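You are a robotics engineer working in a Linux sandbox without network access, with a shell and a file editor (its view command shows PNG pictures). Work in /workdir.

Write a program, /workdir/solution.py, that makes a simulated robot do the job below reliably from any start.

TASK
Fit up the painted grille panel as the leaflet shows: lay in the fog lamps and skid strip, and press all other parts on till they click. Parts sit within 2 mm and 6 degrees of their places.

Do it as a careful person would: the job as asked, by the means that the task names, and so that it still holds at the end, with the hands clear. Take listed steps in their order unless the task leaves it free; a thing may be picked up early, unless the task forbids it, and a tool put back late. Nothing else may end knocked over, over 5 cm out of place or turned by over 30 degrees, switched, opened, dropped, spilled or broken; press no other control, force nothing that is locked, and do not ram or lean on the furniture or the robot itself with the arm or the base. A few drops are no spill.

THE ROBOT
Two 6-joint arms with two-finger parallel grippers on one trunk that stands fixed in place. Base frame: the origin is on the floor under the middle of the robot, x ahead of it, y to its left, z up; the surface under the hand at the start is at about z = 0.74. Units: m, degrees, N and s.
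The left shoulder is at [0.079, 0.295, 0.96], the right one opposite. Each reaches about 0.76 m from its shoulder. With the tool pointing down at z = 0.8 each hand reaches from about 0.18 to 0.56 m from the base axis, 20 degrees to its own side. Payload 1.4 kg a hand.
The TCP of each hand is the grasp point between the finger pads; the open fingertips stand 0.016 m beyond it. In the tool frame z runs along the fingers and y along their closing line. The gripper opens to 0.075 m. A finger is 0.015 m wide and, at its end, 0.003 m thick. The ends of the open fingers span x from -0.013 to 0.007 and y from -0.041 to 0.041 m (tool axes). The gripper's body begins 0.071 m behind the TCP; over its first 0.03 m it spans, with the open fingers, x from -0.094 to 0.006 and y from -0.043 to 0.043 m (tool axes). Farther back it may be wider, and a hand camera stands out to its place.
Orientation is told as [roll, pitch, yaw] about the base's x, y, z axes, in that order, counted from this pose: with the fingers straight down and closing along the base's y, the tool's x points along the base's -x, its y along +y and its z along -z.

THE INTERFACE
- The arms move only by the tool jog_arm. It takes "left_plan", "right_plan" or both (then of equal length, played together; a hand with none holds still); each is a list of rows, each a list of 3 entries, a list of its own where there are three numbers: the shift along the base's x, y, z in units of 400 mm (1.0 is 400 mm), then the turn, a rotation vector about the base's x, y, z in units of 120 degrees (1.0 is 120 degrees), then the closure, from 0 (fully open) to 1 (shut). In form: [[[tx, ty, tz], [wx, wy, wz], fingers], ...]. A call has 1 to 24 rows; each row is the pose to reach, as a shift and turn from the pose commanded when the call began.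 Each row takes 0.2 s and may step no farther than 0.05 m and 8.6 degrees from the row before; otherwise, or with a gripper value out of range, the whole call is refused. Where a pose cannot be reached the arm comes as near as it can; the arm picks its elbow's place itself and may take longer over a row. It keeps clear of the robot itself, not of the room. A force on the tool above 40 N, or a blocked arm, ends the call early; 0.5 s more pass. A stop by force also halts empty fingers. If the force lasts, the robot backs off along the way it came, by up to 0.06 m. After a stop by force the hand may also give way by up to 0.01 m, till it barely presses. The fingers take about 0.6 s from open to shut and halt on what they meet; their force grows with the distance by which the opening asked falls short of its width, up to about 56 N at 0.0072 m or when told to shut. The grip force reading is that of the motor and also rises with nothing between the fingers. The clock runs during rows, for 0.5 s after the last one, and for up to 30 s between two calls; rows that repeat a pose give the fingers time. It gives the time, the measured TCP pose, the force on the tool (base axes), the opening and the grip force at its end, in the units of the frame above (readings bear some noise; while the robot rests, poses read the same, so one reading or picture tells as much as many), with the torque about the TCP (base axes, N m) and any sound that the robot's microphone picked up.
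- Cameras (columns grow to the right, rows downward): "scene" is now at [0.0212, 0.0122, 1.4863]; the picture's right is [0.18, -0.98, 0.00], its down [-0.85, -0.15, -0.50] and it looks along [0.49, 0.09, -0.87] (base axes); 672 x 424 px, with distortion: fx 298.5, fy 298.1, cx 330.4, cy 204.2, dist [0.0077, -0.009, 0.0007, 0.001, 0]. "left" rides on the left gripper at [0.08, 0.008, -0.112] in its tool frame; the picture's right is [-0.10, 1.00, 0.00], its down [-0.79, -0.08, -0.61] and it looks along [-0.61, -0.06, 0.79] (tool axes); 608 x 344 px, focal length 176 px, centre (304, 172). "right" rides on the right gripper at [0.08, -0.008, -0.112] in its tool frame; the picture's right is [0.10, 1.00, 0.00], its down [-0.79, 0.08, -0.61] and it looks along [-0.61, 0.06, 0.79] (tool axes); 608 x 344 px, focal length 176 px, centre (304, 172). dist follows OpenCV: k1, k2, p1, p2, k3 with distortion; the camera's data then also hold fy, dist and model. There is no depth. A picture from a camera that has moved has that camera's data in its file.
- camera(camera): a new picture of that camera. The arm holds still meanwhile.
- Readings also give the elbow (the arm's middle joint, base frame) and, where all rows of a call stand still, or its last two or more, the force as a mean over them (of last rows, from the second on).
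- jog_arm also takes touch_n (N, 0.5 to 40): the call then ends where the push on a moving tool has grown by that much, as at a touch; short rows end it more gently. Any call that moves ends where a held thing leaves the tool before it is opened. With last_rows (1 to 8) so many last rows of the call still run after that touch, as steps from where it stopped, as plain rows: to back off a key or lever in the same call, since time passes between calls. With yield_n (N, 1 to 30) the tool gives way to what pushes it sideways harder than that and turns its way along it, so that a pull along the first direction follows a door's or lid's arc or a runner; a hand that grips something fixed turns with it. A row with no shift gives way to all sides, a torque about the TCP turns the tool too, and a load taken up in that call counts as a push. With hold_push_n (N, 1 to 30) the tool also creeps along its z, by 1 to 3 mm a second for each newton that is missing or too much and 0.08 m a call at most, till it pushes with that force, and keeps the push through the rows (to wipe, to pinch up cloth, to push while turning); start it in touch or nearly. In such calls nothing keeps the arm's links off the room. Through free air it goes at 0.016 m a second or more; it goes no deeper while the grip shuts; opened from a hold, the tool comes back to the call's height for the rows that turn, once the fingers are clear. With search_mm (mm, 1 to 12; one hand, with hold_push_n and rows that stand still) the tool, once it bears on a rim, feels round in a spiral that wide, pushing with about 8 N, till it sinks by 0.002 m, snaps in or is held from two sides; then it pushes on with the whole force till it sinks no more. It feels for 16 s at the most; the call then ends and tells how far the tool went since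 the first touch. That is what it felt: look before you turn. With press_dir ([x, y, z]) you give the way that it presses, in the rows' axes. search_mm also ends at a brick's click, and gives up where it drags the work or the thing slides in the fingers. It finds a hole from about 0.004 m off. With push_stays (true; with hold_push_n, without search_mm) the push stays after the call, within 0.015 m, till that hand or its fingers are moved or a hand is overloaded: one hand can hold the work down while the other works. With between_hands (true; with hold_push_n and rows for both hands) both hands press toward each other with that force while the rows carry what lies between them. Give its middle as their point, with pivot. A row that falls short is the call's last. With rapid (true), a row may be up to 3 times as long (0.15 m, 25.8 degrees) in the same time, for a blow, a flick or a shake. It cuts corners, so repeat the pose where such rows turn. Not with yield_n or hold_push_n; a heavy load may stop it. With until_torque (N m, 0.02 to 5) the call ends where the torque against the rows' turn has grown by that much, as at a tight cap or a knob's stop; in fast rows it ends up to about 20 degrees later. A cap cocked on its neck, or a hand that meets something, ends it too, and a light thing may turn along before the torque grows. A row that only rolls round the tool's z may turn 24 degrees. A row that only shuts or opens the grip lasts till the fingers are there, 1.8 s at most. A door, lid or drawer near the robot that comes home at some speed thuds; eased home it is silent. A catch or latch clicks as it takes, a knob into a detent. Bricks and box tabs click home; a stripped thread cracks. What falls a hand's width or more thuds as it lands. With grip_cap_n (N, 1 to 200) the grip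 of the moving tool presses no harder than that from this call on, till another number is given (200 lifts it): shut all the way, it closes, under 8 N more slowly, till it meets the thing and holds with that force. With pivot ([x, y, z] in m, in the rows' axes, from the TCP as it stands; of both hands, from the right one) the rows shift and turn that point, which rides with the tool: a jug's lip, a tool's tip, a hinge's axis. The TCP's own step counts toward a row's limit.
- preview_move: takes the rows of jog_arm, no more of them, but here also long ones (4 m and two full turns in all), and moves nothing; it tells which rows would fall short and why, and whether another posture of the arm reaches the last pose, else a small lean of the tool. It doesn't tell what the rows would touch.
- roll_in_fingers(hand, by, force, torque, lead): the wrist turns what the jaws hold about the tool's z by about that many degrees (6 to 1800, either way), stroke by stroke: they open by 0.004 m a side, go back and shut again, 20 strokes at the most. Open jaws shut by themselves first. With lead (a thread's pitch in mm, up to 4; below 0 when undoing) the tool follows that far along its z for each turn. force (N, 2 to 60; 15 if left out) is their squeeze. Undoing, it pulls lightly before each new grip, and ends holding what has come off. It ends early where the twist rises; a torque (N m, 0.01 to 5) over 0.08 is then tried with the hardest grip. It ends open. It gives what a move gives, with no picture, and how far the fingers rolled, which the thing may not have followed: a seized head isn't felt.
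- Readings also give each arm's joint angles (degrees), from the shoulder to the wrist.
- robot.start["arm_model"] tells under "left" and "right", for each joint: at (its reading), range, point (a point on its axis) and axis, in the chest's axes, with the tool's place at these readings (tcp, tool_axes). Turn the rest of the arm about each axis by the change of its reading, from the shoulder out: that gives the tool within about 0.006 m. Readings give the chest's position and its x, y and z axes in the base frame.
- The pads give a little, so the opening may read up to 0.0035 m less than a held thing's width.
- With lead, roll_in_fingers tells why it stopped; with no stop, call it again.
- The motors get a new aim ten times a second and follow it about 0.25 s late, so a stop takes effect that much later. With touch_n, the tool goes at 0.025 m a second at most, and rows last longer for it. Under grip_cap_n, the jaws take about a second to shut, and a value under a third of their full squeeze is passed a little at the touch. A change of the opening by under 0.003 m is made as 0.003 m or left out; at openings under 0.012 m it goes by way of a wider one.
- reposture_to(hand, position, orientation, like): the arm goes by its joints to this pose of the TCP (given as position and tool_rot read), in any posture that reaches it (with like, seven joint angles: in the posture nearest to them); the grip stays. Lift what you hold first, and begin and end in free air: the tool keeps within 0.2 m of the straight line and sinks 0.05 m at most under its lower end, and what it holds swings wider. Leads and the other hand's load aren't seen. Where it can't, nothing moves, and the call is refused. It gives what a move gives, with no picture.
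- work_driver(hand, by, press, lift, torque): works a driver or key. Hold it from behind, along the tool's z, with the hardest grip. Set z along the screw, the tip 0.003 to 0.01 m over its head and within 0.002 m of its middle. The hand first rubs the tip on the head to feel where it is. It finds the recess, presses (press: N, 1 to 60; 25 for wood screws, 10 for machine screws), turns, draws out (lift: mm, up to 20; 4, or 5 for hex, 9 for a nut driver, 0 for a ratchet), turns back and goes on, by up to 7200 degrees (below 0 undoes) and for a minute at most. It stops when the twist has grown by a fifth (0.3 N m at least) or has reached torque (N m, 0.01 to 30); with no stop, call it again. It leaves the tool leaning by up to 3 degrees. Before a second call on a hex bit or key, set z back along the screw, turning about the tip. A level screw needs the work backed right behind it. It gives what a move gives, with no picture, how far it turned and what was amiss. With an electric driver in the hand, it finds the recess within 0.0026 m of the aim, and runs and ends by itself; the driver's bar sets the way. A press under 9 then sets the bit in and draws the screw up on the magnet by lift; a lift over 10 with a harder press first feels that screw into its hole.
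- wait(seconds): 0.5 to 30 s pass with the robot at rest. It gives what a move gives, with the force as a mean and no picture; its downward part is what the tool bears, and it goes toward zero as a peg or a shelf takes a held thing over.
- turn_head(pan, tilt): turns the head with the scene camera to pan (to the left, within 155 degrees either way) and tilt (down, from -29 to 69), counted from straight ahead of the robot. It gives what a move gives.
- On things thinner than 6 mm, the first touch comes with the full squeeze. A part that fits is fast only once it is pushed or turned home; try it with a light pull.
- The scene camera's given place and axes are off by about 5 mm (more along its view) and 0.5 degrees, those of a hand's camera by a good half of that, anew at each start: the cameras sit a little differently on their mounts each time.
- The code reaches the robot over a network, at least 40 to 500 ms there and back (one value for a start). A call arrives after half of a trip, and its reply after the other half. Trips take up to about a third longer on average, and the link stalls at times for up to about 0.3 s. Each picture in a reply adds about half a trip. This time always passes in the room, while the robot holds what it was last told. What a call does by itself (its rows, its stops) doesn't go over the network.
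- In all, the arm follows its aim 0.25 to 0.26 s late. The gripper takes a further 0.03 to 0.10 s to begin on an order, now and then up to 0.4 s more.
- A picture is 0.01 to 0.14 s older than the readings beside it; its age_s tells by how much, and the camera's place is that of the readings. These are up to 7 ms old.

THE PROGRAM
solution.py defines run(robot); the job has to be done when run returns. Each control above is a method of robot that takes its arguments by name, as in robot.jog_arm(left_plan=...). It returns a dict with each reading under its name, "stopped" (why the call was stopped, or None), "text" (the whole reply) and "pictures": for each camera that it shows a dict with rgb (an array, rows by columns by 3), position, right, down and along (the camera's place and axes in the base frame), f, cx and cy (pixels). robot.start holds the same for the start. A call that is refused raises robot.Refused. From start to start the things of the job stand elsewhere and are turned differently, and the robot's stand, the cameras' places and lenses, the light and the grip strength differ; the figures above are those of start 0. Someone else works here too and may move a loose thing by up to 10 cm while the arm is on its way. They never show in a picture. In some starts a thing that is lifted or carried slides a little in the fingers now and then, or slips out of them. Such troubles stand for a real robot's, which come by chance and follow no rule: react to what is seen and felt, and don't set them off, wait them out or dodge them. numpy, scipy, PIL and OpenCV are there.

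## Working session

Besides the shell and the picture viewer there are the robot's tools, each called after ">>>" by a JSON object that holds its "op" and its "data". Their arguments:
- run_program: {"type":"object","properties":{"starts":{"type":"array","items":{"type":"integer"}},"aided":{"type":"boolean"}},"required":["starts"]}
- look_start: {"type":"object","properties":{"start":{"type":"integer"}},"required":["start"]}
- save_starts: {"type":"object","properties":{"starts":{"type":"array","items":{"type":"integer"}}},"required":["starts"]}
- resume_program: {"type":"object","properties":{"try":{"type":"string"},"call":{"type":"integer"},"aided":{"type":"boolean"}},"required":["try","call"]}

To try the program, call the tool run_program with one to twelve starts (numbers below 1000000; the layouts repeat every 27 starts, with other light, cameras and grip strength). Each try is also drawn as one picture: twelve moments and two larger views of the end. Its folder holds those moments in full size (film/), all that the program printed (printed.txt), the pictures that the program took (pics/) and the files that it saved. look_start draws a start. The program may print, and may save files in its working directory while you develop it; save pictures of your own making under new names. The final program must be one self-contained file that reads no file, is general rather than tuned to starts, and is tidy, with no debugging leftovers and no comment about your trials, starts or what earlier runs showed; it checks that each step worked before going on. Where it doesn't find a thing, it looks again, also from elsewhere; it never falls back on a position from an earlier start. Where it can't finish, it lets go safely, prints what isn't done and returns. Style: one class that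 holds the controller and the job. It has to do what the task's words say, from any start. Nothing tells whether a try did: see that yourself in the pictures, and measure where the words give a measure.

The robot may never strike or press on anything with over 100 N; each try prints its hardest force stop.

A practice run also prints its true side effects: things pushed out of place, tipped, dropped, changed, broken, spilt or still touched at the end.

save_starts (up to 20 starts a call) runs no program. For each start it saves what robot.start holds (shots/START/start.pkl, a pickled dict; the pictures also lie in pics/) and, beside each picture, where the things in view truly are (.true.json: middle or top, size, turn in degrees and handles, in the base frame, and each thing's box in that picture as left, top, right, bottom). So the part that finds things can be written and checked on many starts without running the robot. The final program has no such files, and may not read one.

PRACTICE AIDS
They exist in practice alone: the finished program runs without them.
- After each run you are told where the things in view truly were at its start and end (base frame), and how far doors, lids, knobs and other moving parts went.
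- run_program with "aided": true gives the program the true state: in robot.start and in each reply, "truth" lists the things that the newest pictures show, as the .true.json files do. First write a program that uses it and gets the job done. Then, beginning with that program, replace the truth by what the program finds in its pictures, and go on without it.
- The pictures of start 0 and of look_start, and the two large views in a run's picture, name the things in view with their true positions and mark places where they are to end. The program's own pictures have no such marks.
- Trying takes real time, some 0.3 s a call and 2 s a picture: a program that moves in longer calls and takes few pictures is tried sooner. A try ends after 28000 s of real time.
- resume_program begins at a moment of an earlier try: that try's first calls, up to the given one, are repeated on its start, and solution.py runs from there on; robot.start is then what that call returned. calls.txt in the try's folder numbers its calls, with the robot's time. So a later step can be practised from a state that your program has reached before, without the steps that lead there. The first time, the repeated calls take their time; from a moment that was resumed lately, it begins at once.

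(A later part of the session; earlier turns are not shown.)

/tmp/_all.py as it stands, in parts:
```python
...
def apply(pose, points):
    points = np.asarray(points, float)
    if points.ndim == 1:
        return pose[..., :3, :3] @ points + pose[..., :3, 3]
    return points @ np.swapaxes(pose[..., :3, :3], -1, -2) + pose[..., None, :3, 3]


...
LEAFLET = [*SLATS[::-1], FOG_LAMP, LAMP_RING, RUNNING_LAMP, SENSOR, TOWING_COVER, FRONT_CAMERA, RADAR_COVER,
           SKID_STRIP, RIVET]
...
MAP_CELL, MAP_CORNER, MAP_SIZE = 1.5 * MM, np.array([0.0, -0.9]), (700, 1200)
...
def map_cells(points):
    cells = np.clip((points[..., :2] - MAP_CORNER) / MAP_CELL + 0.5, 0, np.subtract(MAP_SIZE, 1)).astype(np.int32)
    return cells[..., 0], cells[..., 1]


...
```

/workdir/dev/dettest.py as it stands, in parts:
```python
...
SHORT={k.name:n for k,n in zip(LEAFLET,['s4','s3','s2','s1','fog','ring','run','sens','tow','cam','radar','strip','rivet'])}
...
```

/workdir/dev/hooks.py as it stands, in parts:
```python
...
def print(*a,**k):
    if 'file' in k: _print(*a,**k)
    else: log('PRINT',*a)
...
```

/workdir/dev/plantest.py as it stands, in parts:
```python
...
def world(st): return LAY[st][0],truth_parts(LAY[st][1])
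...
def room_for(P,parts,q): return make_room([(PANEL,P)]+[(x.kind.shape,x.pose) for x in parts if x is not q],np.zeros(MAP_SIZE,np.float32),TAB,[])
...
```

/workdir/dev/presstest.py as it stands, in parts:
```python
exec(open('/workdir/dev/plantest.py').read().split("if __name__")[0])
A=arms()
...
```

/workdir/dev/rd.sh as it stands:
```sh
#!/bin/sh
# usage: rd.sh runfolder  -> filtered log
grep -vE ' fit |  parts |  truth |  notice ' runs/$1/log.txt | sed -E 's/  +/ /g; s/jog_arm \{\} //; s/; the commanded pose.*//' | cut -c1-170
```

```bash
cd /workdir && cat src/b_shapes.py src/e_finding.py
```

```text
# Shapes are unions of convex solids of one colour each, given in millimetres.

WOOD, BLACK, BLUE, GREY, WHITE, CHROME = range(6)
PALETTE = np.array([[200, 150, 80], [25, 25, 28], [75, 145, 190], [145, 145, 148], [225, 225, 225], [140, 140, 140.0]])


def prism(outline, low, high):
    return np.array([(x, y, z) for x, y in outline for z in (low, high)], float)


def oblong(length, width, x=0.0, y=0.0, corner=0.0):
    angles = (np.arange(4)[:, None] + np.linspace(0, 1, 4 if corner else 1)) * np.pi / 2
    centres = np.array([[1, 1], [-1, 1], [-1, -1], [1, -1]]) * [length / 2 - corner, width / 2 - corner] + [x, y]
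    return (centres[:, None] + corner * np.stack([np.cos(angles), np.sin(angles)], -1)).reshape(-1, 2)


def circle(diameter, x=0.0, y=0.0):
    angles = np.arange(24) * 15 * DEG
    return 0.5035 * diameter * np.stack([np.cos(angles), np.sin(angles)], -1) + [x, y]


def opening(outline, level=0.0):
    """A hole, as the dark patch that it makes in a face."""
    return prism(outline, level, level + 0.05), BLACK


def make_shape(traced, plain=()):
    """Face planes of all solids, and sample points along the edges of those that are traced in pictures."""
    planes, samples, corners = [], [], []
    for index, (points, colour) in enumerate([*traced, *plain]):
        hull = ConvexHull(np.asarray(points) * MM)
        planes.append(np.unique(hull.equations.round(7), axis=0))
        corners.append(hull.points[hull.vertices])
        for face, side in np.argwhere(hull.neighbors > np.arange(len(hull.neighbors))[:, None]):
            normals = hull.equations[[face, hull.neighbors[face, side]], :3]
            first, last = hull.points[np.delete(hull.simplices[face], side)]
            if index < len(traced) and normals[0] @ normals[1] < 0.9999 and norm(last - first) > 0.3 * MM:
                count = int(np.ceil(norm(last - first) / (3 * MM)))
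                step = (last - first) / count
                samples += [[*(first + (k + 0.5) * step), *step, *normals.ravel(), colour] for k in range(count)]
    samples, points = np.reshape(samples, (-1, 13)), np.vstack(corners)
    centre = (points.min(0) + points.max(0)) / 2
    return SimpleNamespace(planes=np.vstack(planes), starts=np.cumsum([0] + [len(p) for p in planes[:-1]]),
                           colours=np.array([colour for _, colour in [*traced, *plain]]), solids=corners,
                           corners=points, centre=centre, radius=norm(points - centre).max(),
                           points=samples[:, :3], steps=samples[:, 3:6], faces=samples[:, 6:12].reshape(-1, 2, 3),
                           paint=samples[:, 12].astype(int))


def make_finger(sections, side):
    """Each section: z, back x, front x, inner y and outer y, counted from the gripping face."""
    rings = [[(back, side * inner, z), (front, side * inner, z), (front, side * outer, z), (back, side * (inner + 1), z)]
             for z, back, front, inner, outer in sections]
    pieces = [(a + b, BLACK) for a, b in zip(rings, rings[1:])]
    return make_shape(pieces[:-1], pieces[-1:])


FINGER_SECTIONS = [(16.9, -5, 5.9, 0.15, 2.7), (5, -15.9, 6.3, 0.15, 4.5), (-10.8, -29.9, 6.5, 1, 7.2),
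                   (-46.3, -58.9, 6.3, 2.6, 22.3), (-66, -72, 6.3, 3, 30)]
FINGERS = {side: make_finger(FINGER_SECTIONS, side) for side in (1, -1)}
PALM = make_shape([], [(prism(oblong(104, 104, -42), -170, -62), BLACK)])

PANEL_OUTLINE = [(-206, -105), (206, -105), (240, -20), (240, 97), (232, 105), (-232, 105), (-240, 97), (-240, -20)]
PANEL_HOLES = [[(-83.9, -21.85), (83.9, -21.85), (137.3, 93.3), (-137.3, 93.3)], oblong(300.8, 24.8, 0, -82),
               circle(48.4, -186, 6), circle(48.4, 186, 6), oblong(62.2, 10, -188, 72), oblong(62.2, 10, 188, 72),
               circle(17.3, -124, -30), circle(17.3, 124, -30), oblong(36.3, 16.4, -60, -44),
               oblong(20.2, 16.4, 0, -44), circle(22.4, 60, -44)]
RIM_LEVEL = -0.7  # the rounded rims show a little below the panel's top
PANEL = make_shape([opening(hole, RIM_LEVEL) for hole in PANEL_HOLES],
                   [(prism(PANEL_OUTLINE, -34, RIM_LEVEL), BLUE)] + [(prism(oblong(length, width, x, 110), -34, top), GREY)
                    for x in (-175, 175) for length, width, top in ((50, 20, -22), (32, 20, 3), (10, 10, 9))])


def round_solid(*levels):
    """A turned body from (diameter, height) pairs."""
    return np.array([(x, y, z) for diameter, z in levels for x, y in circle(diameter)])


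def make_ring():
    points = round_solid((57, 0), (57, 17.5), (43, 17.5), (43, 14), (48.5, 0)).reshape(5, -1, 3)
    return make_shape([(points[:, [k - 1, k]].reshape(-1, 3), BLACK) for k in range(points.shape[1])])


def make_slat(length):
    return make_shape([(np.vstack([prism(oblong(length, 11), 12, 12.5), prism(oblong(length - 3, 8), 13, 14)]), CHROME)],
                      [(prism(oblong(length - 0.1, 10.9), 0, 12), WOOD)])


def make_plug(stub, sunk, head, height):
    """A painted cap on a stub. Its wall mirrors what is round it."""
    return make_shape([(prism(circle(stub), 0, sunk), BLACK), (round_solid((head - 1, height - 1.8), (head - 4, height)), BLUE)],
                      [(prism(circle(head - 1.1), sunk, height - 1.8), WOOD)])


def make_kind(name, shape, seats, width, sunk, stub, length=0, clips=(0,), tilt=0, lean=0):
    """A kind of part. Its origin is the middle of its underside, and x runs along it.

    seats: the places of its origin on the panel; width: across the jaws; sunk: how much of it the fingers must
    leave free; stub: how far it goes in; length: none for round parts; clips: where along x it is pressed;
    tilt: how it lies on the table; lean: how far it may lean about x as it goes in.
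    """
    return SimpleNamespace(name=name, shape=shape, seats=[shift(*np.multiply(seat, MM)) for seat in seats],
                           width=width * MM, sunk=sunk * MM, stub=stub * MM, length=length * MM,
                           clips=np.multiply(clips, MM), tilt=tilt * DEG, height=shape.corners[:, 2].max(),
                           leans=turn("x", np.arange(-lean, lean + 1, 4) * DEG),
                           turns=turn("z", np.arange(0, 360, 180 if length else 15) * DEG))


RIVET_PLACES = (-120, -40, 40, 120)
SLATS = [make_kind(name + " chrome slat", make_slat(162 + 26 * k), [(0, 28 * k - 6, -2)], 12, 4, 7, 162 + 26 * k,
                   clips=range(-60, 61, 15), lean=28)
         for k, name in enumerate(["shortest", "short", "long", "longest"])]
FOG_LAMP = make_kind("fog lamp", make_shape(
    [(prism(circle(48), 0, 27), BLACK)], [(prism(circle(42), 27, 27.5), CHROME), (round_solid((31, 28), (24, 36)), WHITE)]),
    [(-186, 6, -16), (186, 6, -16)], 48, 16, 16, clips=())
LAMP_RING = make_kind("lamp ring", make_ring(), [(-186, 6, 0), (186, 6, 0)], 57, 3, 12)
RUNNING_LAMP = make_kind("running lamp", make_shape(
    [(prism(oblong(61, 9), 0, 8), BLACK), (prism(oblong(72, 16, corner=4), 7.5, 16), BLACK),
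     (prism(oblong(68, 12, corner=3), 16, 19), WHITE)]), [(-188, 72, -8), (188, 72, -8)], 16, 8, 8, 72)
SENSOR = make_kind("parking sensor", make_plug(16.4, 12, 21.6, 21), [(-124, -30, -12), (124, -30, -12)], 22, 12, 12)
TOWING_COVER = make_kind("towing eye cover", make_plug(21.4, 8, 30.6, 17), [(60, -44, -8)], 31, 8, 8)
FRONT_CAMERA = make_kind("front camera", make_shape(
    [(prism(oblong(19.6, 15.4), 0, 11), BLACK), (prism(oblong(26, 22, corner=2), 11, 21.2), GREY)],
    [(round_solid((13, 21), (13, 24), (4, 27)), CHROME)]), [(0, -44, -11)], 22, 11, 11, 26, tilt=90)
RADAR_COVER = make_kind("radar cover", make_shape(
    [(prism(oblong(35.4, 15.4), 0, 8), BLACK),
     (np.vstack([prism(oblong(45.6, 23.4, corner=3), 8.5, 15), prism(oblong(40, 18), 8, 17)]), BLACK)]),
    [(-60, -44, -8)], 24, 8, 8, 46)
SKID_STRIP = make_kind("skid strip", make_shape(
    [(prism(oblong(300, 24), 0, 12), GREY)] + [opening(circle(7.5, x), 12) for x in RIVET_PLACES]),
    [(0, -82, -3)], 24, 3, 3, 300, clips=())
RIVET = make_kind("push rivet", make_shape(
    [(round_solid((4.6, 0), (6.3, 1), (6.3, 20)), BLACK), (round_solid((15.7, 19.3), (15.7, 25.3), (12.5, 27), (7, 28)), BLACK)]),
    [(x, -82, -10.5) for x in RIVET_PLACES], 16, 19, 19.5, tilt=75)
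LEAFLET = [*SLATS[::-1], FOG_LAMP, LAMP_RING, RUNNING_LAMP, SENSOR, TOWING_COVER, FRONT_CAMERA, RADAR_COVER,
           SKID_STRIP, RIVET]
BLOCK = make_kind("block", make_shape([opening(circle(7.5, x, y), 22) for x in (-22, 22) for y in (-22, 22)],
                                      [(prism(oblong(90, 90), 0, 22), WOOD)]), [], 90, 0, 0, 90)


# Finding things. A picture is laid out on the map, and shapes are matched against what differs from the table.

SMALLEST_PATCH = 80 * MM**2 / MAP_CELL**2
UNSEEN_EVIDENCE = np.float32(-0.05)


def patches_of(mask):
    """The cells of each connected patch that is large enough to matter."""
    _, labels, sizes, _ = cv2.connectedComponentsWithStats(np.uint8(mask))
    return [np.argwhere(labels == label) for label in range(1, len(sizes)) if sizes[label, 4] > SMALLEST_PATCH]


def mask_of(cells):
    mask = np.zeros(MAP_SIZE, bool)
    mask[tuple(cells.T)] = True
    return mask


def hull_of(patches):
    hull = np.zeros(MAP_SIZE, np.uint8)
    if patches:
        cv2.fillConvexPoly(hull, cv2.convexHull(np.int32(np.vstack(patches)[:, ::-1])), 1)
    return hull > 0


def lay_out(picture, bodies):
    """How much each cell of the map speaks for each colour (1) or for bare table (-1), where the table is in sight."""
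    points = apply(inverse(picture.pose), MAP_POINTS)
    pixels = project(picture, points)
    flat = (np.indices(picture.rgb.shape[1::-1]).T[::2, ::2] - picture.middle) / picture.focal
    rays = unit(np.dstack([flat, np.ones(flat.shape[:2])]))
    hidden = np.isfinite(cast(moved(inverse(picture.pose), bodies), rays.reshape(-1, 3))[0]).reshape(rays.shape[:2])
    steep = norm(points) < 1.8 * (picture.pose[2, 3] - TABLE_Z)
    seen = steep & in_frame(picture, pixels) & ~grown(sample(np.float32(hidden), pixels / 2) > 0.3, 3 * MM)
    view = sample(picture.rgb, pixels)
    light = view.mean(-1)
    warmth = (view[..., 0] - view[..., 2]) / (view[..., 0] + view[..., 2] + 20)
    wood = ~grown(~seen | (warmth < 0.2) | (light < 60), 7 * MM)
    stretches = patches_of(wood)
    table = hull_of([cells for cells in stretches if len(cells) > 0.06 * max(map(len, stretches))])
    scanned, seen = seen, seen & table
    if wood.any():
        light, warmth = light / np.median(light[wood]), warmth / np.median(warmth[wood])
    present = np.clip(np.maximum((0.55 - warmth) / 0.2, (0.62 - 0.25 * warmth - light) / 0.12), -1, 1)
    blue, dark, pale = np.clip([-4 * warmth - 0.4, (0.7 - light) / 0.3, (light - 0.7) / 0.3], 0, 1)
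    fits = [np.full(MAP_SIZE, 0.3), 1.5 * dark - 0.5 - 0.5 * blue, 1.3 * np.maximum(blue, 0.7 * pale) - 0.3,
            1 - 0.8 * dark - blue, 2 * pale - 1 - blue, 0.9 - blue]
    evidence = np.float32([np.where(present > 0, present * fit, present) for fit in fits])
    evidence[BLACK] = np.maximum(evidence[BLACK], np.clip((0.56 - light) / 0.2, -1, 0.4) - blue)
    evidence[CHROME] = np.maximum(evidence[CHROME], cv2.dilate(evidence[CHROME], np.ones((3, 3))) - 0.6)
    return SimpleNamespace(evidence=np.where(seen, evidence, UNSEEN_EVIDENCE), seen=seen, scanned=scanned, table=table,
                           present=~grown(~grown(seen & (present > 0), 2 * MM), 2 * MM), light=light, eye=picture.pose[:3, 3])


def score_of(match):
    return match.score


def match_shape(view, evidence, cells, kind, tilt, yaw):
    """The best place among some cells for a part that lies in this way, with how well it explains them."""
    pose = lying(kind, *MAP_POINTS[tuple((cells.min(0) + cells.max(0)) // 2)][:2], yaw, tilt)
    solids = [apply(pose, solid) - view.eye for solid in kind.shape.solids]
    shadows = [(view.eye[:2] + s[:, :2] * (TABLE_Z - view.eye[2]) / s[:, 2:] - MAP_CORNER) / MAP_CELL for s in solids]
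    corner = np.floor(np.vstack(shadows).min(0)).astype(int)
    template = np.full(np.int32(np.vstack(shadows).max(0) - corner + 2), 255, np.uint8)
    for index in np.argsort([-norm(solid.mean(0)) for solid in solids]):
        corners = shadows[index] - corner - 0.5 * unit(shadows[index] - shadows[index].mean(0))
        cv2.fillConvexPoly(template, cv2.convexHull(np.int32(16 * corners[:, ::-1])), int(kind.shape.colours[index]), shift=4)
    play = np.minimum(np.ptp(cells, axis=0) // 2, 80) + 8
    window = np.ix_(*(np.arange(corner[k] - play[k], corner[k] + play[k] + template.shape[k]) % MAP_SIZE[k] for k in (0, 1)))
    scores = sum(cv2.matchTemplate(evidence[colour][window], np.float32(template == colour), cv2.TM_CCORR)
                 for colour in set(kind.shape.colours))
    offset = np.unravel_index(scores.argmax(), scores.shape) - play
    covered = (np.argwhere(template < 255) + corner + offset) % MAP_SIZE
    seen = view.seen[tuple(covered.T)]
    return SimpleNamespace(kind=kind, tilt=tilt, yaw=yaw, pose=shift(*offset * MAP_CELL) @ pose, covered=covered,
                           score=scores.max(), quality=scores.max() / ((seen & (template[template < 255] != WOOD)).sum() + 10))


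def match_patch(view, cells, rests):
    """For each kind of part, its best match with a patch of cells or some of it; the best of these comes first."""
    evidence = np.where(view.seen & ~grown(mask_of(cells), 4 * MM), np.float32(-1), view.evidence)
    evidence[WOOD] = np.maximum(evidence[WOOD], 0)
    angles = np.arange(0, 180, 0.5) * DEG
    across = np.column_stack([-np.sin(angles), np.cos(angles)]) @ cells.T
    direction = angles[np.argmax([np.square(np.convolve(np.bincount(np.int32(4 * (row - row.min()))), np.ones(12))).sum()
                                  for row in across])]
    matches = []
    for kind, tilt in rests:
        if kind.width * max(kind.width, kind.length) < 6 * len(cells) * MAP_CELL**2:
            yaws = np.arange(0, 360, 20) if tilt else np.arange(0, 180, 15) if 0 < kind.length < 0.1 else [0]
            rough = max((match_shape(view, evidence, cells, kind, tilt, direction + yaw * DEG) for yaw in yaws), key=score_of)
            yaws = rough.yaw + np.arange(-4, 5) * 0.8 * MM / kind.shape.radius
            matches.append(max((match_shape(view, evidence, cells, kind, tilt, yaw) for yaw in yaws), key=score_of))
    return sorted(matches, key=score_of, reverse=True)


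def set_aside_bulky(view):
    """The cells that bulky things take up. They count as unseen from here on; what only borders on them doesn't."""
    bulky = np.zeros(MAP_SIZE, bool)
    for cells in patches_of(view.present):
        area, sides = len(cells) * MAP_CELL**2, np.multiply(cv2.minAreaRect(np.int32(cells))[1], MAP_CELL)
        if area > min(max(0.006, 0.6 * sides.prod(), 0.045 * sides.max()), 0.03):
            core = ~grown(~mask_of(cells), 0.03)
            body = mask_of(cells) & grown(core, 0.043 if core.any() else np.inf)
            # A smaller patch may be just the label of a carton that has the colour of the table.
            bulky |= cv2.dilate(np.uint8(body), np.ones((15, 75) if area < 0.02 else (1, 1))) > 0
            view.seen &= ~body
    view.present &= ~bulky
    view.evidence[:, ~view.seen] = UNSEEN_EVIDENCE
    return bulky


def find_things(view, rests):
    """The sightings on the table, each a list of what it may be."""
    sightings, solid = [], ~grown(view.evidence[WOOD] <= 0, 2.5 * MM)
    bridged = view.present | grown(view.present, 0.025) & ~view.seen
    patches = [cells[view.present[tuple(cells.T)]] for cells in patches_of(bridged)]
    while patches:
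        cells = patches.pop()
        likely = len(cells) > SMALLEST_PATCH and solid[tuple(cells.T)].any() and within_reach(MAP_POINTS[tuple(cells.T)]).any()
        matches = match_patch(view, cells, rests) if likely else []
        if matches and matches[0].quality > 0.3:
            best = matches[0]
            taken = grown(hull_of([best.covered]), 4 * MM)
            rest = mask_of(cells) & ~taken
            if len(cells) - rest.sum() > 0.8 * SMALLEST_PATCH:
                round_it = grown(taken, 3 * MM) & ~taken
                whole = view.seen[taken | grown(mask_of(cells), 4 * MM) & grown(taken, 0.025)].mean() > 0.985
                merit = best.quality - view.evidence[:, round_it][1:].max(0).mean()
                for match in matches:
                    match.whole, match.eye, match.worth = whole, view.eye, merit - 0.35 + 3 * (match.score / best.score - 1)
                sightings.append(matches)
                patches += patches_of(rest)
    return sightings


def identify(sightings, kinds):
    """The parts that the sightings most likely are, given that each entry of kinds is there once."""
    worths = [[max([0] + [match.worth for match in matches if match.kind is kind]) for kind in kinds] for matches in sightings]
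    pairs = zip(*linear_sum_assignment(np.reshape(worths, (len(sightings), len(kinds))), maximize=True))
    return [match for row, column in pairs for match in sightings[row]
            if match.kind is kinds[column] and match.worth == worths[row][column]]


def without(things, unwanted):
    return [thing for thing in things if not any(thing is other for other in unwanted)]


def others_than(sightings, parts):
    return [matches for matches in sightings if len(without(matches, parts)) == len(matches)]


def of_kind(parts, kind):
    return [part for part in parts if part.kind is kind]


def bodies_of(parts):
    return [(part.kind.shape, part.pose) for part in parts]


def middle(part):
    return apply(part.pose, part.kind.shape.centre)


def overlap(part, other):
    """Whether two sightings are of the same thing."""
    first, second = (apply(p.pose, p.kind.shape.centre + np.outer(np.linspace(-0.3, 0.3, 15), [p.kind.length, 0, 0]))
                     for p in (part, other))
    return norm(first[:, None, :2] - second[:, :2]).min() < 0.008 + 0.3 * (part.kind.width + other.kind.width)


def merge_sightings(known, found, view):
    """What is known after a new view. Of two sightings of a thing, the fuller or else the closer one counts."""
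    def rank(match):
        return match.whole, match.eye[2] < 1.3 if match.whole else match.score

    found = [new for new in found if not any(overlap(new[0], old[0]) and rank(old[0]) > rank(new[0]) for old in known)]
    return found + [old for old in known if not any(overlap(new[0], old[0]) for new in found)
                    and not view.seen[map_cells(apply(old[0].pose, 1.3 * old[0].kind.shape.points))].all()]


def find_block(view):
    """The wooden block, which shows only by its four holes, as a list of bodies."""
    grain = cv2.blur(np.abs(view.light - cv2.blur(view.light, (21, 21))), (21, 21))
    spots = cv2.morphologyEx(view.light, cv2.MORPH_BLACKHAT, np.ones((9, 9))) - 4 * grain
    spots = cv2.dilate(spots * view.seen, np.ones((3, 3)))
    matches = []
    for yaw in np.arange(0, 90, 3) * DEG:
        holes = np.zeros((49, 49), np.uint8)
        holes[tuple(np.int32(24.5 + 32 * MM / MAP_CELL * turn("z", yaw + np.arange(45, 360, 90) * DEG)[:, :2, 0].T))] = 1
        _, score, _, (column, row) = cv2.minMaxLoc(cv2.erode(spots, holes))
        matches.append((score, yaw, row, column))
    score, yaw, row, column = max(matches)
    top = MAP_POINTS[row, column] + (view.eye - MAP_POINTS[row, column]) * BLOCK.height / (view.eye[2] - TABLE_Z)
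    return [(BLOCK.shape, lying(BLOCK, *top[:2], yaw, 0.0))] if score > 0.02 else []
```

```bash
cd /workdir && cat dev/hooks.py && cat dev/full.py && cat dev/build.sh dev/rs.sh dev/ln.sh && ls
```

```text
# ---- dev hooks ----
import pickle as _pk, time as _time, re as _re, traceback as _tb
np.set_printoptions(precision=1,suppress=True,linewidth=220)
_LOG=open('log.txt','w'); _REC=[]; _S=SimpleNamespace(n=0,clock=0,pic=None,fits=[],truth={},calls=0,t0=_time.time())
U=np.array([MM,MM,MM,DEG,DEG,DEG]); KINDS={k.name:k for k in LEAFLET}
def log(*a): print('%4d %6.1f'%(_S.calls,_S.clock),*a,file=_LOG,flush=True)
def rpy(T): return Rotation.from_matrix((T@FINGERS_DOWN)[:3,:3]).as_euler('xyz',degrees=True).round().astype(int)
def _things(r):
    t=r.get('truth') or []
    return t['things'] if isinstance(t,dict) else t
class Tap:
    def __init__(s,r): s.r=r; s.start=r.start; _S.truth=_things(r.start)
    def __getattr__(s,name):
        f=getattr(s.r,name)
        if name=='Refused': return f
        def g(**kw):
            if _time.time()-_S.t0>CAP: raise TimeoutError('cap')
            r=f(**kw); _S.calls+=1; _S.clock=r.get('clock',_S.clock); _S.last=r
            if name=='camera':
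                _S.n+=1; _S.truth=_things(r); d=r['pictures'][kw['camera']]
                cv2.imwrite('i%03d.jpg'%_S.n,np.asarray(d['rgb'])[...,::-1],[cv2.IMWRITE_JPEG_QUALITY,97,cv2.IMWRITE_JPEG_SAMPLING_FACTOR,cv2.IMWRITE_JPEG_SAMPLING_FACTOR_444])
                _REC.append(dict(what='pic',n=_S.n,cam=kw['camera'],data={k:v for k,v in d.items() if k!='rgb'},truth=_S.truth,call=_S.calls))
            else:
                extra=[l for l in r['text'].split('\n') if l.strip() and 'joints allow' not in l and not _re.match(r'(left_|right_|chest|head|clock|truth|stops so far)',l)]
                opts={k:v for k,v in kw.items() if 'plan' not in k and k!='press_dir'}; h='left' if 'left_plan' in kw else 'right'
                if extra or r.get('stopped'): log('   ',name,opts,'F',r.get(h+'_wrist_force'),'w',r.get(h+'_gripper_width'),r.get('stopped') or '',' | '.join(extra)[:400])
            return r
        return g
_trace=trace
def _name(shape):
    return next((k.name for k in LEAFLET+[BLOCK] if k.shape is shape),'panel' if shape is PANEL else 'palm' if shape is PALM else 'f1' if shape is FINGERS[1] else 'f-1' if shape is FINGERS[-1] else '?')
def trace(picture,belief,place,bodies,others):
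    f=_trace(picture,belief,place,bodies,others)
    _REC.append(dict(what='fit',n=_S.n,name=_name(bodies[0][0]),T0=place(belief.mean),T=place(f.mean),bodies=[(_name(s),p) for s,p in bodies],others=[(_name(s),p) for s,p in others],share=f.share,length=f.length,surprise=f.surprise))
    log('      #%d fit %s share %.2f len %d surprise %.1f'%(_S.n,_REC[-1]['name'],f.share,f.length,f.surprise))
    return f
def dump(): _pk.dump(_REC,open('rec.pkl','wb'))
def truth_parts(T):
    return [SimpleNamespace(kind=KINDS[t['name']],tilt=KINDS[t['name']].tilt,fitted=False,pose=lying(KINDS[t['name']],*t['centre'][:2],t['yaw']*DEG,KINDS[t['name']].tilt)) for t in T if t['name'] in KINDS]
def true_part(j,kind,c):
    L=[t for t in _S.truth if t['name']==kind.name]
    return min(L,key=lambda t:norm(t['centre']-c)) if L else None
def true_of(j,part,pose):
    c=apply(pose,part.kind.shape.centre); t=true_part(j,part.kind,c)
    if t is None or norm(t['centre']-c)>.15: return ''
    return 'true-ref %s yaw %d tilt %d'%((t['centre']-c)*1e3,t['yaw'],t['tilt'])
SHORT={k.name:n for k,n in zip(LEAFLET,['s4','s3','s2','s1','fog','ring','run','sens','tow','cam','radar','strip','rivet'])}
def brief(parts): return ' '.join('%s%s(%.2f,%.2f)%s%.1f'%(SHORT[p.kind.name],'/%d'%round(p.tilt/DEG) if p.tilt!=p.kind.tilt else '',*middle(p)[:2],'w' if p.whole else 'p',p.worth) for p in parts)
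def ang(T): return 'L%.0f/%.0f'%(np.arccos(min(-T[2,2],1))/DEG,np.arcsin(T[2,1])/DEG)
def wrap(j,name,before=None,after=None):
    f=getattr(j,name)
    def g(*a,**k):
        if before: before(*a,**k)
        r=f(*a,**k)
        if after: after(r,*a,**k)
        return r
    setattr(j,name,g)
_print=print
def print(*a,**k):
    if 'file' in k: _print(*a,**k)
    else: log('PRINT',*a)
def instrument(j):
    S=_S; S.plan=None
    def state(): return dict(panel=j.panel,parts=[(p.kind.name,p.pose,f,p.tilt) for f,L in ((True,j.fitted),(False,j.loose)) for p in L])
    def sv(r):
        cnt={SHORT[k.name]:len(of_kind(j.loose+j.fitted,k))-len(k.seats) for k in LEAFLET}
        log('SURVEY #%d'%S.n,{k:v for k,v in cnt.items() if v},'extra',len(j.sightings)-len(j.loose),'block',len(j.blocks)); log('  parts',brief(j.loose))
        log('  truth',' '.join('%s(%.3f,%.3f,%.3f)t%d'%(SHORT.get(t['name']),*t['centre'],t['tilt']) for t in S.truth))
    wrap(j,'survey',after=sv)
    def nt(v,pic,hiding=()):
        log('  notice #%d'%S.n,brief([p for p in j.loose if p.eye is v.eye]),'| extra',brief([m[0] for m in others_than(j.sightings,j.loose) if m[0].eye is v.eye]))
        _REC.append(dict(what='notice',n=S.n,pose=pic.pose,hiding=[(_name(s),p) for s,p in hiding],**state()))
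    wrap(j,'notice',after=nt)
    def pl(p,*a,**k):
        S.plan=p; log('PLAN',SHORT[p.part.kind.name],p.arm.name,'cost %.0f'%p.cost,'at',p.part.pose[:2,3]*1e3,rpy(p.part.pose@p.approach),'->',rpy(p.end@p.grip),'w%.0f'%(p.width/MM),'seat' if p.seat is not None else 'STOP %s'%(p.end[:2,3]*1e3),'#%d'%S.n,true_of(j,p.part,p.part.pose))
    wrap(j,'single_out',after=pl)
    wrap(j,'sight',after=lambda r,arm,p:arm.held or log('  sight #%d'%S.n,to_vector(shift(*-PAD)@inverse(j.tool(arm))@p.pose@S.plan.approach@shift(*PAD))/U,true_of(j,p,p.pose)))
    wrap(j,'pick',after=lambda r,p:log(' picked #%d gap %.1f'%(S.n,p.arm.gap/MM),'grip',to_vector(shift(*-PAD)@j.in_hand(p.arm)@p.grip@shift(*PAD))/U,true_of(j,p.part,p.arm.taken_from)))
    wrap(j,'check_grip',after=lambda r,arm,*a:log('  #%d at'%S.n,to_vector(inverse(S.plan.end)@j.part_pose(arm))/U,'Fz %.0f'%arm.force[2],true_of(j,arm.held,S.plan.end)))
    _steer=j.steer
    def stw(arm,w,sp):
        q0=arm.joints.copy(); c0=backward(inverse(SHOULDER[arm.name])@arm.command); r=_steer(arm,w,sp)
        _REC.append(dict(what='steer',arm=arm.name,call=S.calls,n=S.n,q0=q0,c0=c0,w=np.float32(w),c=backward(inverse(SHOULDER[arm.name])@arm.command),q=arm.joints.copy(),F=arm.force,held=bool(arm.held),by=[f.name for f in _tb.extract_stack()[-5:-1]])); return r
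    j.steer=stw
    _jog=j.jog; S.F=[]
    def jg(arm,*a): _jog(arm,*a); S.F.append(round(float(norm(arm.force))))
    j.jog=jg
    wrap(j,'press',before=lambda arm:S.F.clear(),after=lambda r,arm:log('  press',SHORT[j.fitted[-1].kind.name],arm.name,ang(j.tool(arm)),S.F,'NOCLICK' if j.click_due() else 'ok'))
    wrap(j,'insert',after=lambda r,p:(log(' inserted',SHORT[p.part.kind.name]),dump()))
    wrap(j,'touch_down',after=lambda r,arm,t:setattr(S,'tz',(lowest(j.tool(arm),fingertips(arm.gap))-TABLE_Z)/MM))
    wrap(j,'feel_table',after=lambda r,arm,t:log('  felt %.1f'%S.tz,r))
    wrap(j,'take_back',after=lambda r,p:log('TAKEBACK gap %.1f'%(p.arm.gap/MM)))
    wrap(j,'look_for',before=lambda k:log('LOOKROUND',k.name))
def run(robot):
    j=GrilleFitter(Tap(robot)); instrument(j)
    try: body(j)
    except TimeoutError: log('CAP')
    except Exception: log(_tb.format_exc()); _print(_tb.format_exc()[-500:])
    log('END fitted %d clicks %d fails %d real %.0f cpu %.0f'%(len(j.fitted),j.clicks,len(j.failures),_time.time()-_S.t0,_time.process_time())); dump()
CAP=2400
def body(j): j.run(); j.take_picture('scene')
#!/bin/sh
# usage: build.sh [experiment.py]  (no argument: the final program)
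cd /workdir; if [ -n "$1" ]; then cat src/[a-y]_*.py dev/hooks.py "$@" > solution.py; else cat src/[a-z]_*.py > solution.py; fi; python3 -m py_compile solution.py && wc -l solution.py
#!/bin/sh
# usage: rs.sh runfolder -> only troubles, with the plan they belong to
/workdir/dev/rd.sh $1 | sed -E 's/Trouble: //; s/stopped in row [0-9]+ \((left|right) hand\): //; s/the (left|right) arm was held up //; s/\(the readings.*//' | awk '/PLAN/{p=$0; sub(/^ *[0-9]+ [0-9.]+ PLAN /,"",p); sub(/ true-ref.*/,"",p)} /picked|inserted| press |LOOKROUND|SURVEY| sight /{s=$3" "$4} /PLAN/{s="plan"} /#[0-9]+ at /{s="at "$3} /PRINT/{sub(/PRINT /,""); print $0" <"s"> "p; p=""} /LOOKROUND|END|Error|pop|thud/{print}' | cut -c1-210
#!/bin/sh
# usage: ln.sh run from to (call numbers)
/workdir/dev/rd.sh $1 | awk -v a=$2 -v b=$3 '$1>=a && $1<=b' | sed -E 's/^ *([0-9]+) [0-9.]+ /\1 /; s/\[ /[/g; s/ \]/]/g; s/true-ref/T/'
__pycache__
dev
old
pics
runs
shots
solution.py
src
src_017
src_018
start0
v
```

```bash
cd /workdir && cat dev/pics.py dev/rd.sh dev/plantest.py dev/near.py; ls runs | tail -30; dev/rs.sh 019_start27 | head -20
```

```text
import sys,cv2,numpy as np,os
# usage: pics.py run:n[,n] ...
ims=[]; C=int(os.environ.get('C',2)); Z=float(os.environ.get('Z',1))
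for a in sys.argv[1:]:
    r,ns=a.split(':')
    for n in map(int,ns.split(',')):
        im=cv2.imread('/workdir/runs/%s/i%03d.jpg'%(r,n))
        if os.environ.get('B'): x0,y0,x1,y1=map(int,os.environ['B'].split(',')); im=im[y0:y1,x0:x1]
        im=cv2.resize(im,None,fx=Z,fy=Z,interpolation=cv2.INTER_CUBIC if Z>1 else cv2.INTER_AREA); cv2.putText(im,'%s #%d'%(r[9:],n),(3,14),0,.5,(0,255,255),1,cv2.LINE_AA); ims.append(im)
h,w=max(i.shape[0] for i in ims),max(i.shape[1] for i in ims)
ims=[cv2.copyMakeBorder(i,0,h-i.shape[0],0,w-i.shape[1],0) for i in ims]; ims+=[0*ims[0]]*(-len(ims)%C)
os.system('rm -f /workdir/v/a.png'); cv2.imwrite('/workdir/v/a.png',np.vstack([np.hstack(ims[i:i+C]) for i in range(0,len(ims),C)]))
#!/bin/sh
# usage: rd.sh runfolder  -> filtered log
grep -vE ' fit |  parts |  truth |  notice ' runs/$1/log.txt | sed -E 's/  +/ /g; s/jog_arm \{\} //; s/; the commanded pose.*//' | cut -c1-170
exec(open('/workdir/dev/dettest.py').read())
LAY=pickle.load(open('/workdir/dev/layouts.pkl','rb'))
def arms():
    r=start(0)
    A=[SimpleNamespace(name=n,belief=new_belief(STATE_SIGMA),play=0.,parked=False,mount=inverse(toolread(r,n))@read_picture(r['pictures'][n]).pose) for n in SHOULDER]
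    for a in A: a.belief.mean[GIVE]=GIVE_MEAN
    return A
def world(st): return LAY[st][0],truth_parts(LAY[st][1])
TAB=(MAP_POINTS[...,0]>.24)&(abs(MAP_POINTS[...,1])<.5)
def room_for(P,parts,q): return make_room([(PANEL,P)]+[(x.kind.shape,x.pose) for x in parts if x is not q],np.zeros(MAP_SIZE,np.float32),TAB,[])
def ang(T): return 'lean%.0f/sl%.0f'%(np.arccos(min(-T[2,2],1))/DEG,np.arcsin(T[2,1])/DEG)
if __name__=='__main__':
  A=arms(); TH=float(os.environ.get('TH',70))
  for st in map(int,sys.argv[1:]):
    P,parts=world(st)
    for kind in LEAFLET:
        for k,q in enumerate(sorted([x for x in parts if x.kind is kind],key=lambda x:-x.pose[1,3])):
            t=time.time(); seat=P@kind.seats[k]; pl=plan_carry(A,room_for(P,parts,q),q,seat)
            T=q.pose@pl.approach
            if pl.cost>TH or pl.width>.07: print(st,SHORT[kind.name],q.pose[:2,3],'cost %.0f'%pl.cost,pl.arm.name[0],'w%.0f'%(pl.width*1e3),ang(T),'el%.0f'%(joints_for(pl.arm,T)[2]/DEG),'->',ang(pl.end@pl.grip),'seat' if pl.seat is not None else pl.end[:2,3],'%.1fs'%(time.time()-t),flush=True)
            q.pose=seat
exec(open('/workdir/dev/notice.py').read().split("if __name__")[0])
# usage: near.py run:x,y,half:n,n  -> top view and 'present' round a place
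ims=[]
for a in sys.argv[1:]:
    r,c,ns=a.split(':'); R=Rec(r); x,y,h=map(float,c.split(','))
    (x0,x1),(y0,y1)=map_cells(np.array([[x-h,y-h],[x+h,y+h]]))
    ground=set_aside_bulky(replay(R,1)[2])
    for n in map(int,ns.split(',')):
        e,p,view,kinds=replay(R,n); bulky=set_aside_bulky(view)
        if R.pics[n]['cam']!='scene': bulky|=ground; exec(os.environ.get('M','view.present &= ~grown(ground, 6 * MM)'))
        found=find_things(view,[(k,k.tilt) for k in LEAFLET if any(k is x for x in kinds)])
        print(r,n,'eye',view.eye,' ; '.join(brief(m[:3]) for m in found if norm(middle(m[0])[:2]-(x,y))<h))
        S=int(os.environ.get('S',220)); z=lambda im:cv2.resize(np.ascontiguousarray(im),(S,S),interpolation=cv2.INTER_NEAREST)
        ev=np.uint8(127+127*view.evidence[[BLACK,GREY,BLUE]].transpose(1,2,0))
        ims.append(np.vstack([label(z(topim(p,view,found,bulky,(x0,x1,y0,y1))),'%s #%d'%(r[9:],n)),z(ev[x0:x1,y0:y1][::-1,::-1])]))
save('a',grid(ims,int(os.environ.get('C',6))))
017_start21
017_start23
017_start24
017_start25
017_start4
017_start8
018_start1
018_start10
018_start11
018_start12
018_start18
018_start2
018_start20
018_start22
018_start3
018_start5
018_start6
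018_start9
019_start27
019_start28
019_start30
019_start34
019_start36
019_start38
019_start39
019_start40
019_start43
019_start45
019_start47
019_start49
 180 380.5 the fingers don't get round the shortest chrome slat. <sight #45> s1 left cost 103 at [366. 73.5] [ 0 0 -84] -> [ 0 0 -84] w12 seat #42
 202 421.0 the fingers don't get round the shortest chrome slat. <sight #49> s1 left cost 104 at [366. 73.5] [ 0 0 -84] -> [ 0 0 -84] w12 seat #46
 227 466.3 the fingers don't get round the shortest chrome slat. <sight #53> s1 left cost 106 at [364.5 75. ] [ 0 0 -84] -> [ 0 0 -84] w12 seat #50
 253 521.9 the fingers don't get round the shortest chrome slat. <sight #57> s1 right cost 115 at [366. 72.] [ 0 -28 96] -> [ 0 -28 96] w12 seat #54
 283 589.3 the fingers don't get round the shortest chrome slat. <sight #63> s1 right cost 115 at [366. 72.] [ 0 -32 96] -> [ 0 -32 96] w12 seat #60
 306 633.0 the fingers don't get round the shortest chrome slat. <sight #67> s1 right cost 117 at [366. 72.] [ 0 -36 96] -> [ 0 -36 96] w12 seat #64
 308 636.6 Not done: shortest chrome slat, fog lamp, fog lamp, lamp ring, lamp ring, running lamp, running lamp, parking sensor, parking sensor, towing eye cover, f <sight #67> 
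 311 645.7 END fitted 3 clicks 3 fails 6 real 418 cpu 50
```

```bash
cd /workdir && python3 dev/pics.py 019_start27:1,42
```

```text
(no output)
```

View /workdir/v/a.png

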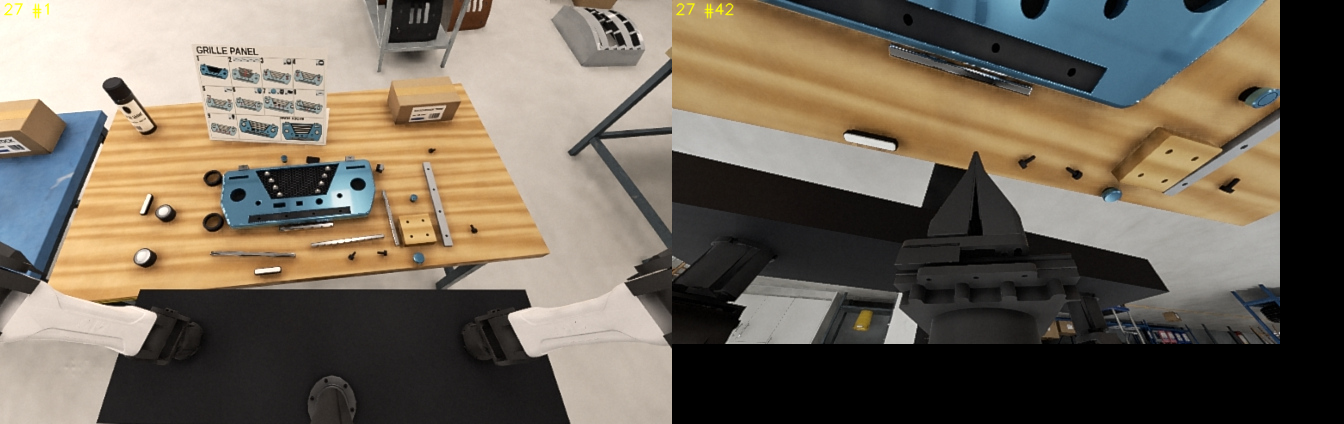

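```bash
cd /workdir && cat > dev/pinned.py <<'EOF'
exec(open('/workdir/dev/plantest.py').read().split("if __name__=='__main__':\n  A=arms")[0].replace("exec(open('/workdir/dev/dettest.py').read())","exec(open('/workdir/dev/dettest.py').read().split('if __name__')[0])"))
for st in range(27):
    P,parts=world(st)
    for kind in LEAFLET:
        for k,q in enumerate([x for x in parts if x.kind is kind]):
            room=room_for(P,parts,q)
            d=cv2.distanceTransform(np.uint8(room.fine==0),cv2.DIST_L2,5)*MAP_CELL
            g=d[map_cells(apply(q.pose,kind.shape.points))]
            if g.min()<0.008: print(st,SHORT[kind.name],q.pose[:2,3].round(3),'gap min %.0f max %.0f'%(g.min()*1e3,g.max()*1e3))
            q.pose=P@kind.seats[k]
EOF
OMP_NUM_THREADS=1 timeout 500 python3 dev/pinned.py
```

```text
0 s1 [0.37 0.07] gap min 4 max 19
0 radar [0.62 0.06] gap min 8 max 39
2 fog [0.51 0.28] gap min 3 max 52
4 cam [ 0.6  -0.16] gap min 3 max 31
5 s2 [ 0.41 -0.09] gap min 0 max 45
5 s1 [0.41 0.12] gap min 0 max 44
5 ring [0.63 0.25] gap min 4 max 62
5 cam [ 0.54 -0.27] gap min 0 max 26
6 cam [ 0.62 -0.19] gap min 3 max 29
7 s3 [ 0.47 -0.25] gap min 8 max 42
7 fog [0.44 0.27] gap min 2 max 50
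8 run [0.33 0.14] gap min 8 max 45
10 s1 [0.36 0.21] gap min 6 max 108
11 sens [ 0.55 -0.07] gap min 2 max 22
12 s1 [0.29 0.15] gap min 0 max 27
12 tow [ 0.37 -0.16] gap min 3 max 34
13 s1 [0.34 0.09] gap min 0 max 72
15 s3 [ 0.33 -0.13] gap min 0 max 33
15 cam [ 0.39 -0.29] gap min 8 max 34
16 s1 [0.32 0.21] gap min 2 max 75
18 s1 [0.26 0.26] gap min 0 max 67
20 ring [0.58 0.27] gap min 2 max 59
20 run [0.38 0.08] gap min 0 max 68
20 strip [ 0.62 -0.19] gap min 3 max 99
21 s3 [ 0.36 -0.1 ] gap min 0 max 41
21 tow [ 0.61 -0.07] gap min 2 max 32
22 s3 [ 0.46 -0.07] gap min 0 max 15
23 s3 [ 0.51 -0.22] gap min 3 max 40
23 sens [ 0.37 -0.11] gap min 0 max 16
24 s3 [0.38 0.06] gap min 0 max 40
24 s1 [0.36 0.26] gap min 0 max 38
24 fog [0.45 0.4 ] gap min 3 max 53
24 sens [0.63 0.05] gap min 6 max 28
26 fog [0.65 0.17] gap min 3 max 52
```

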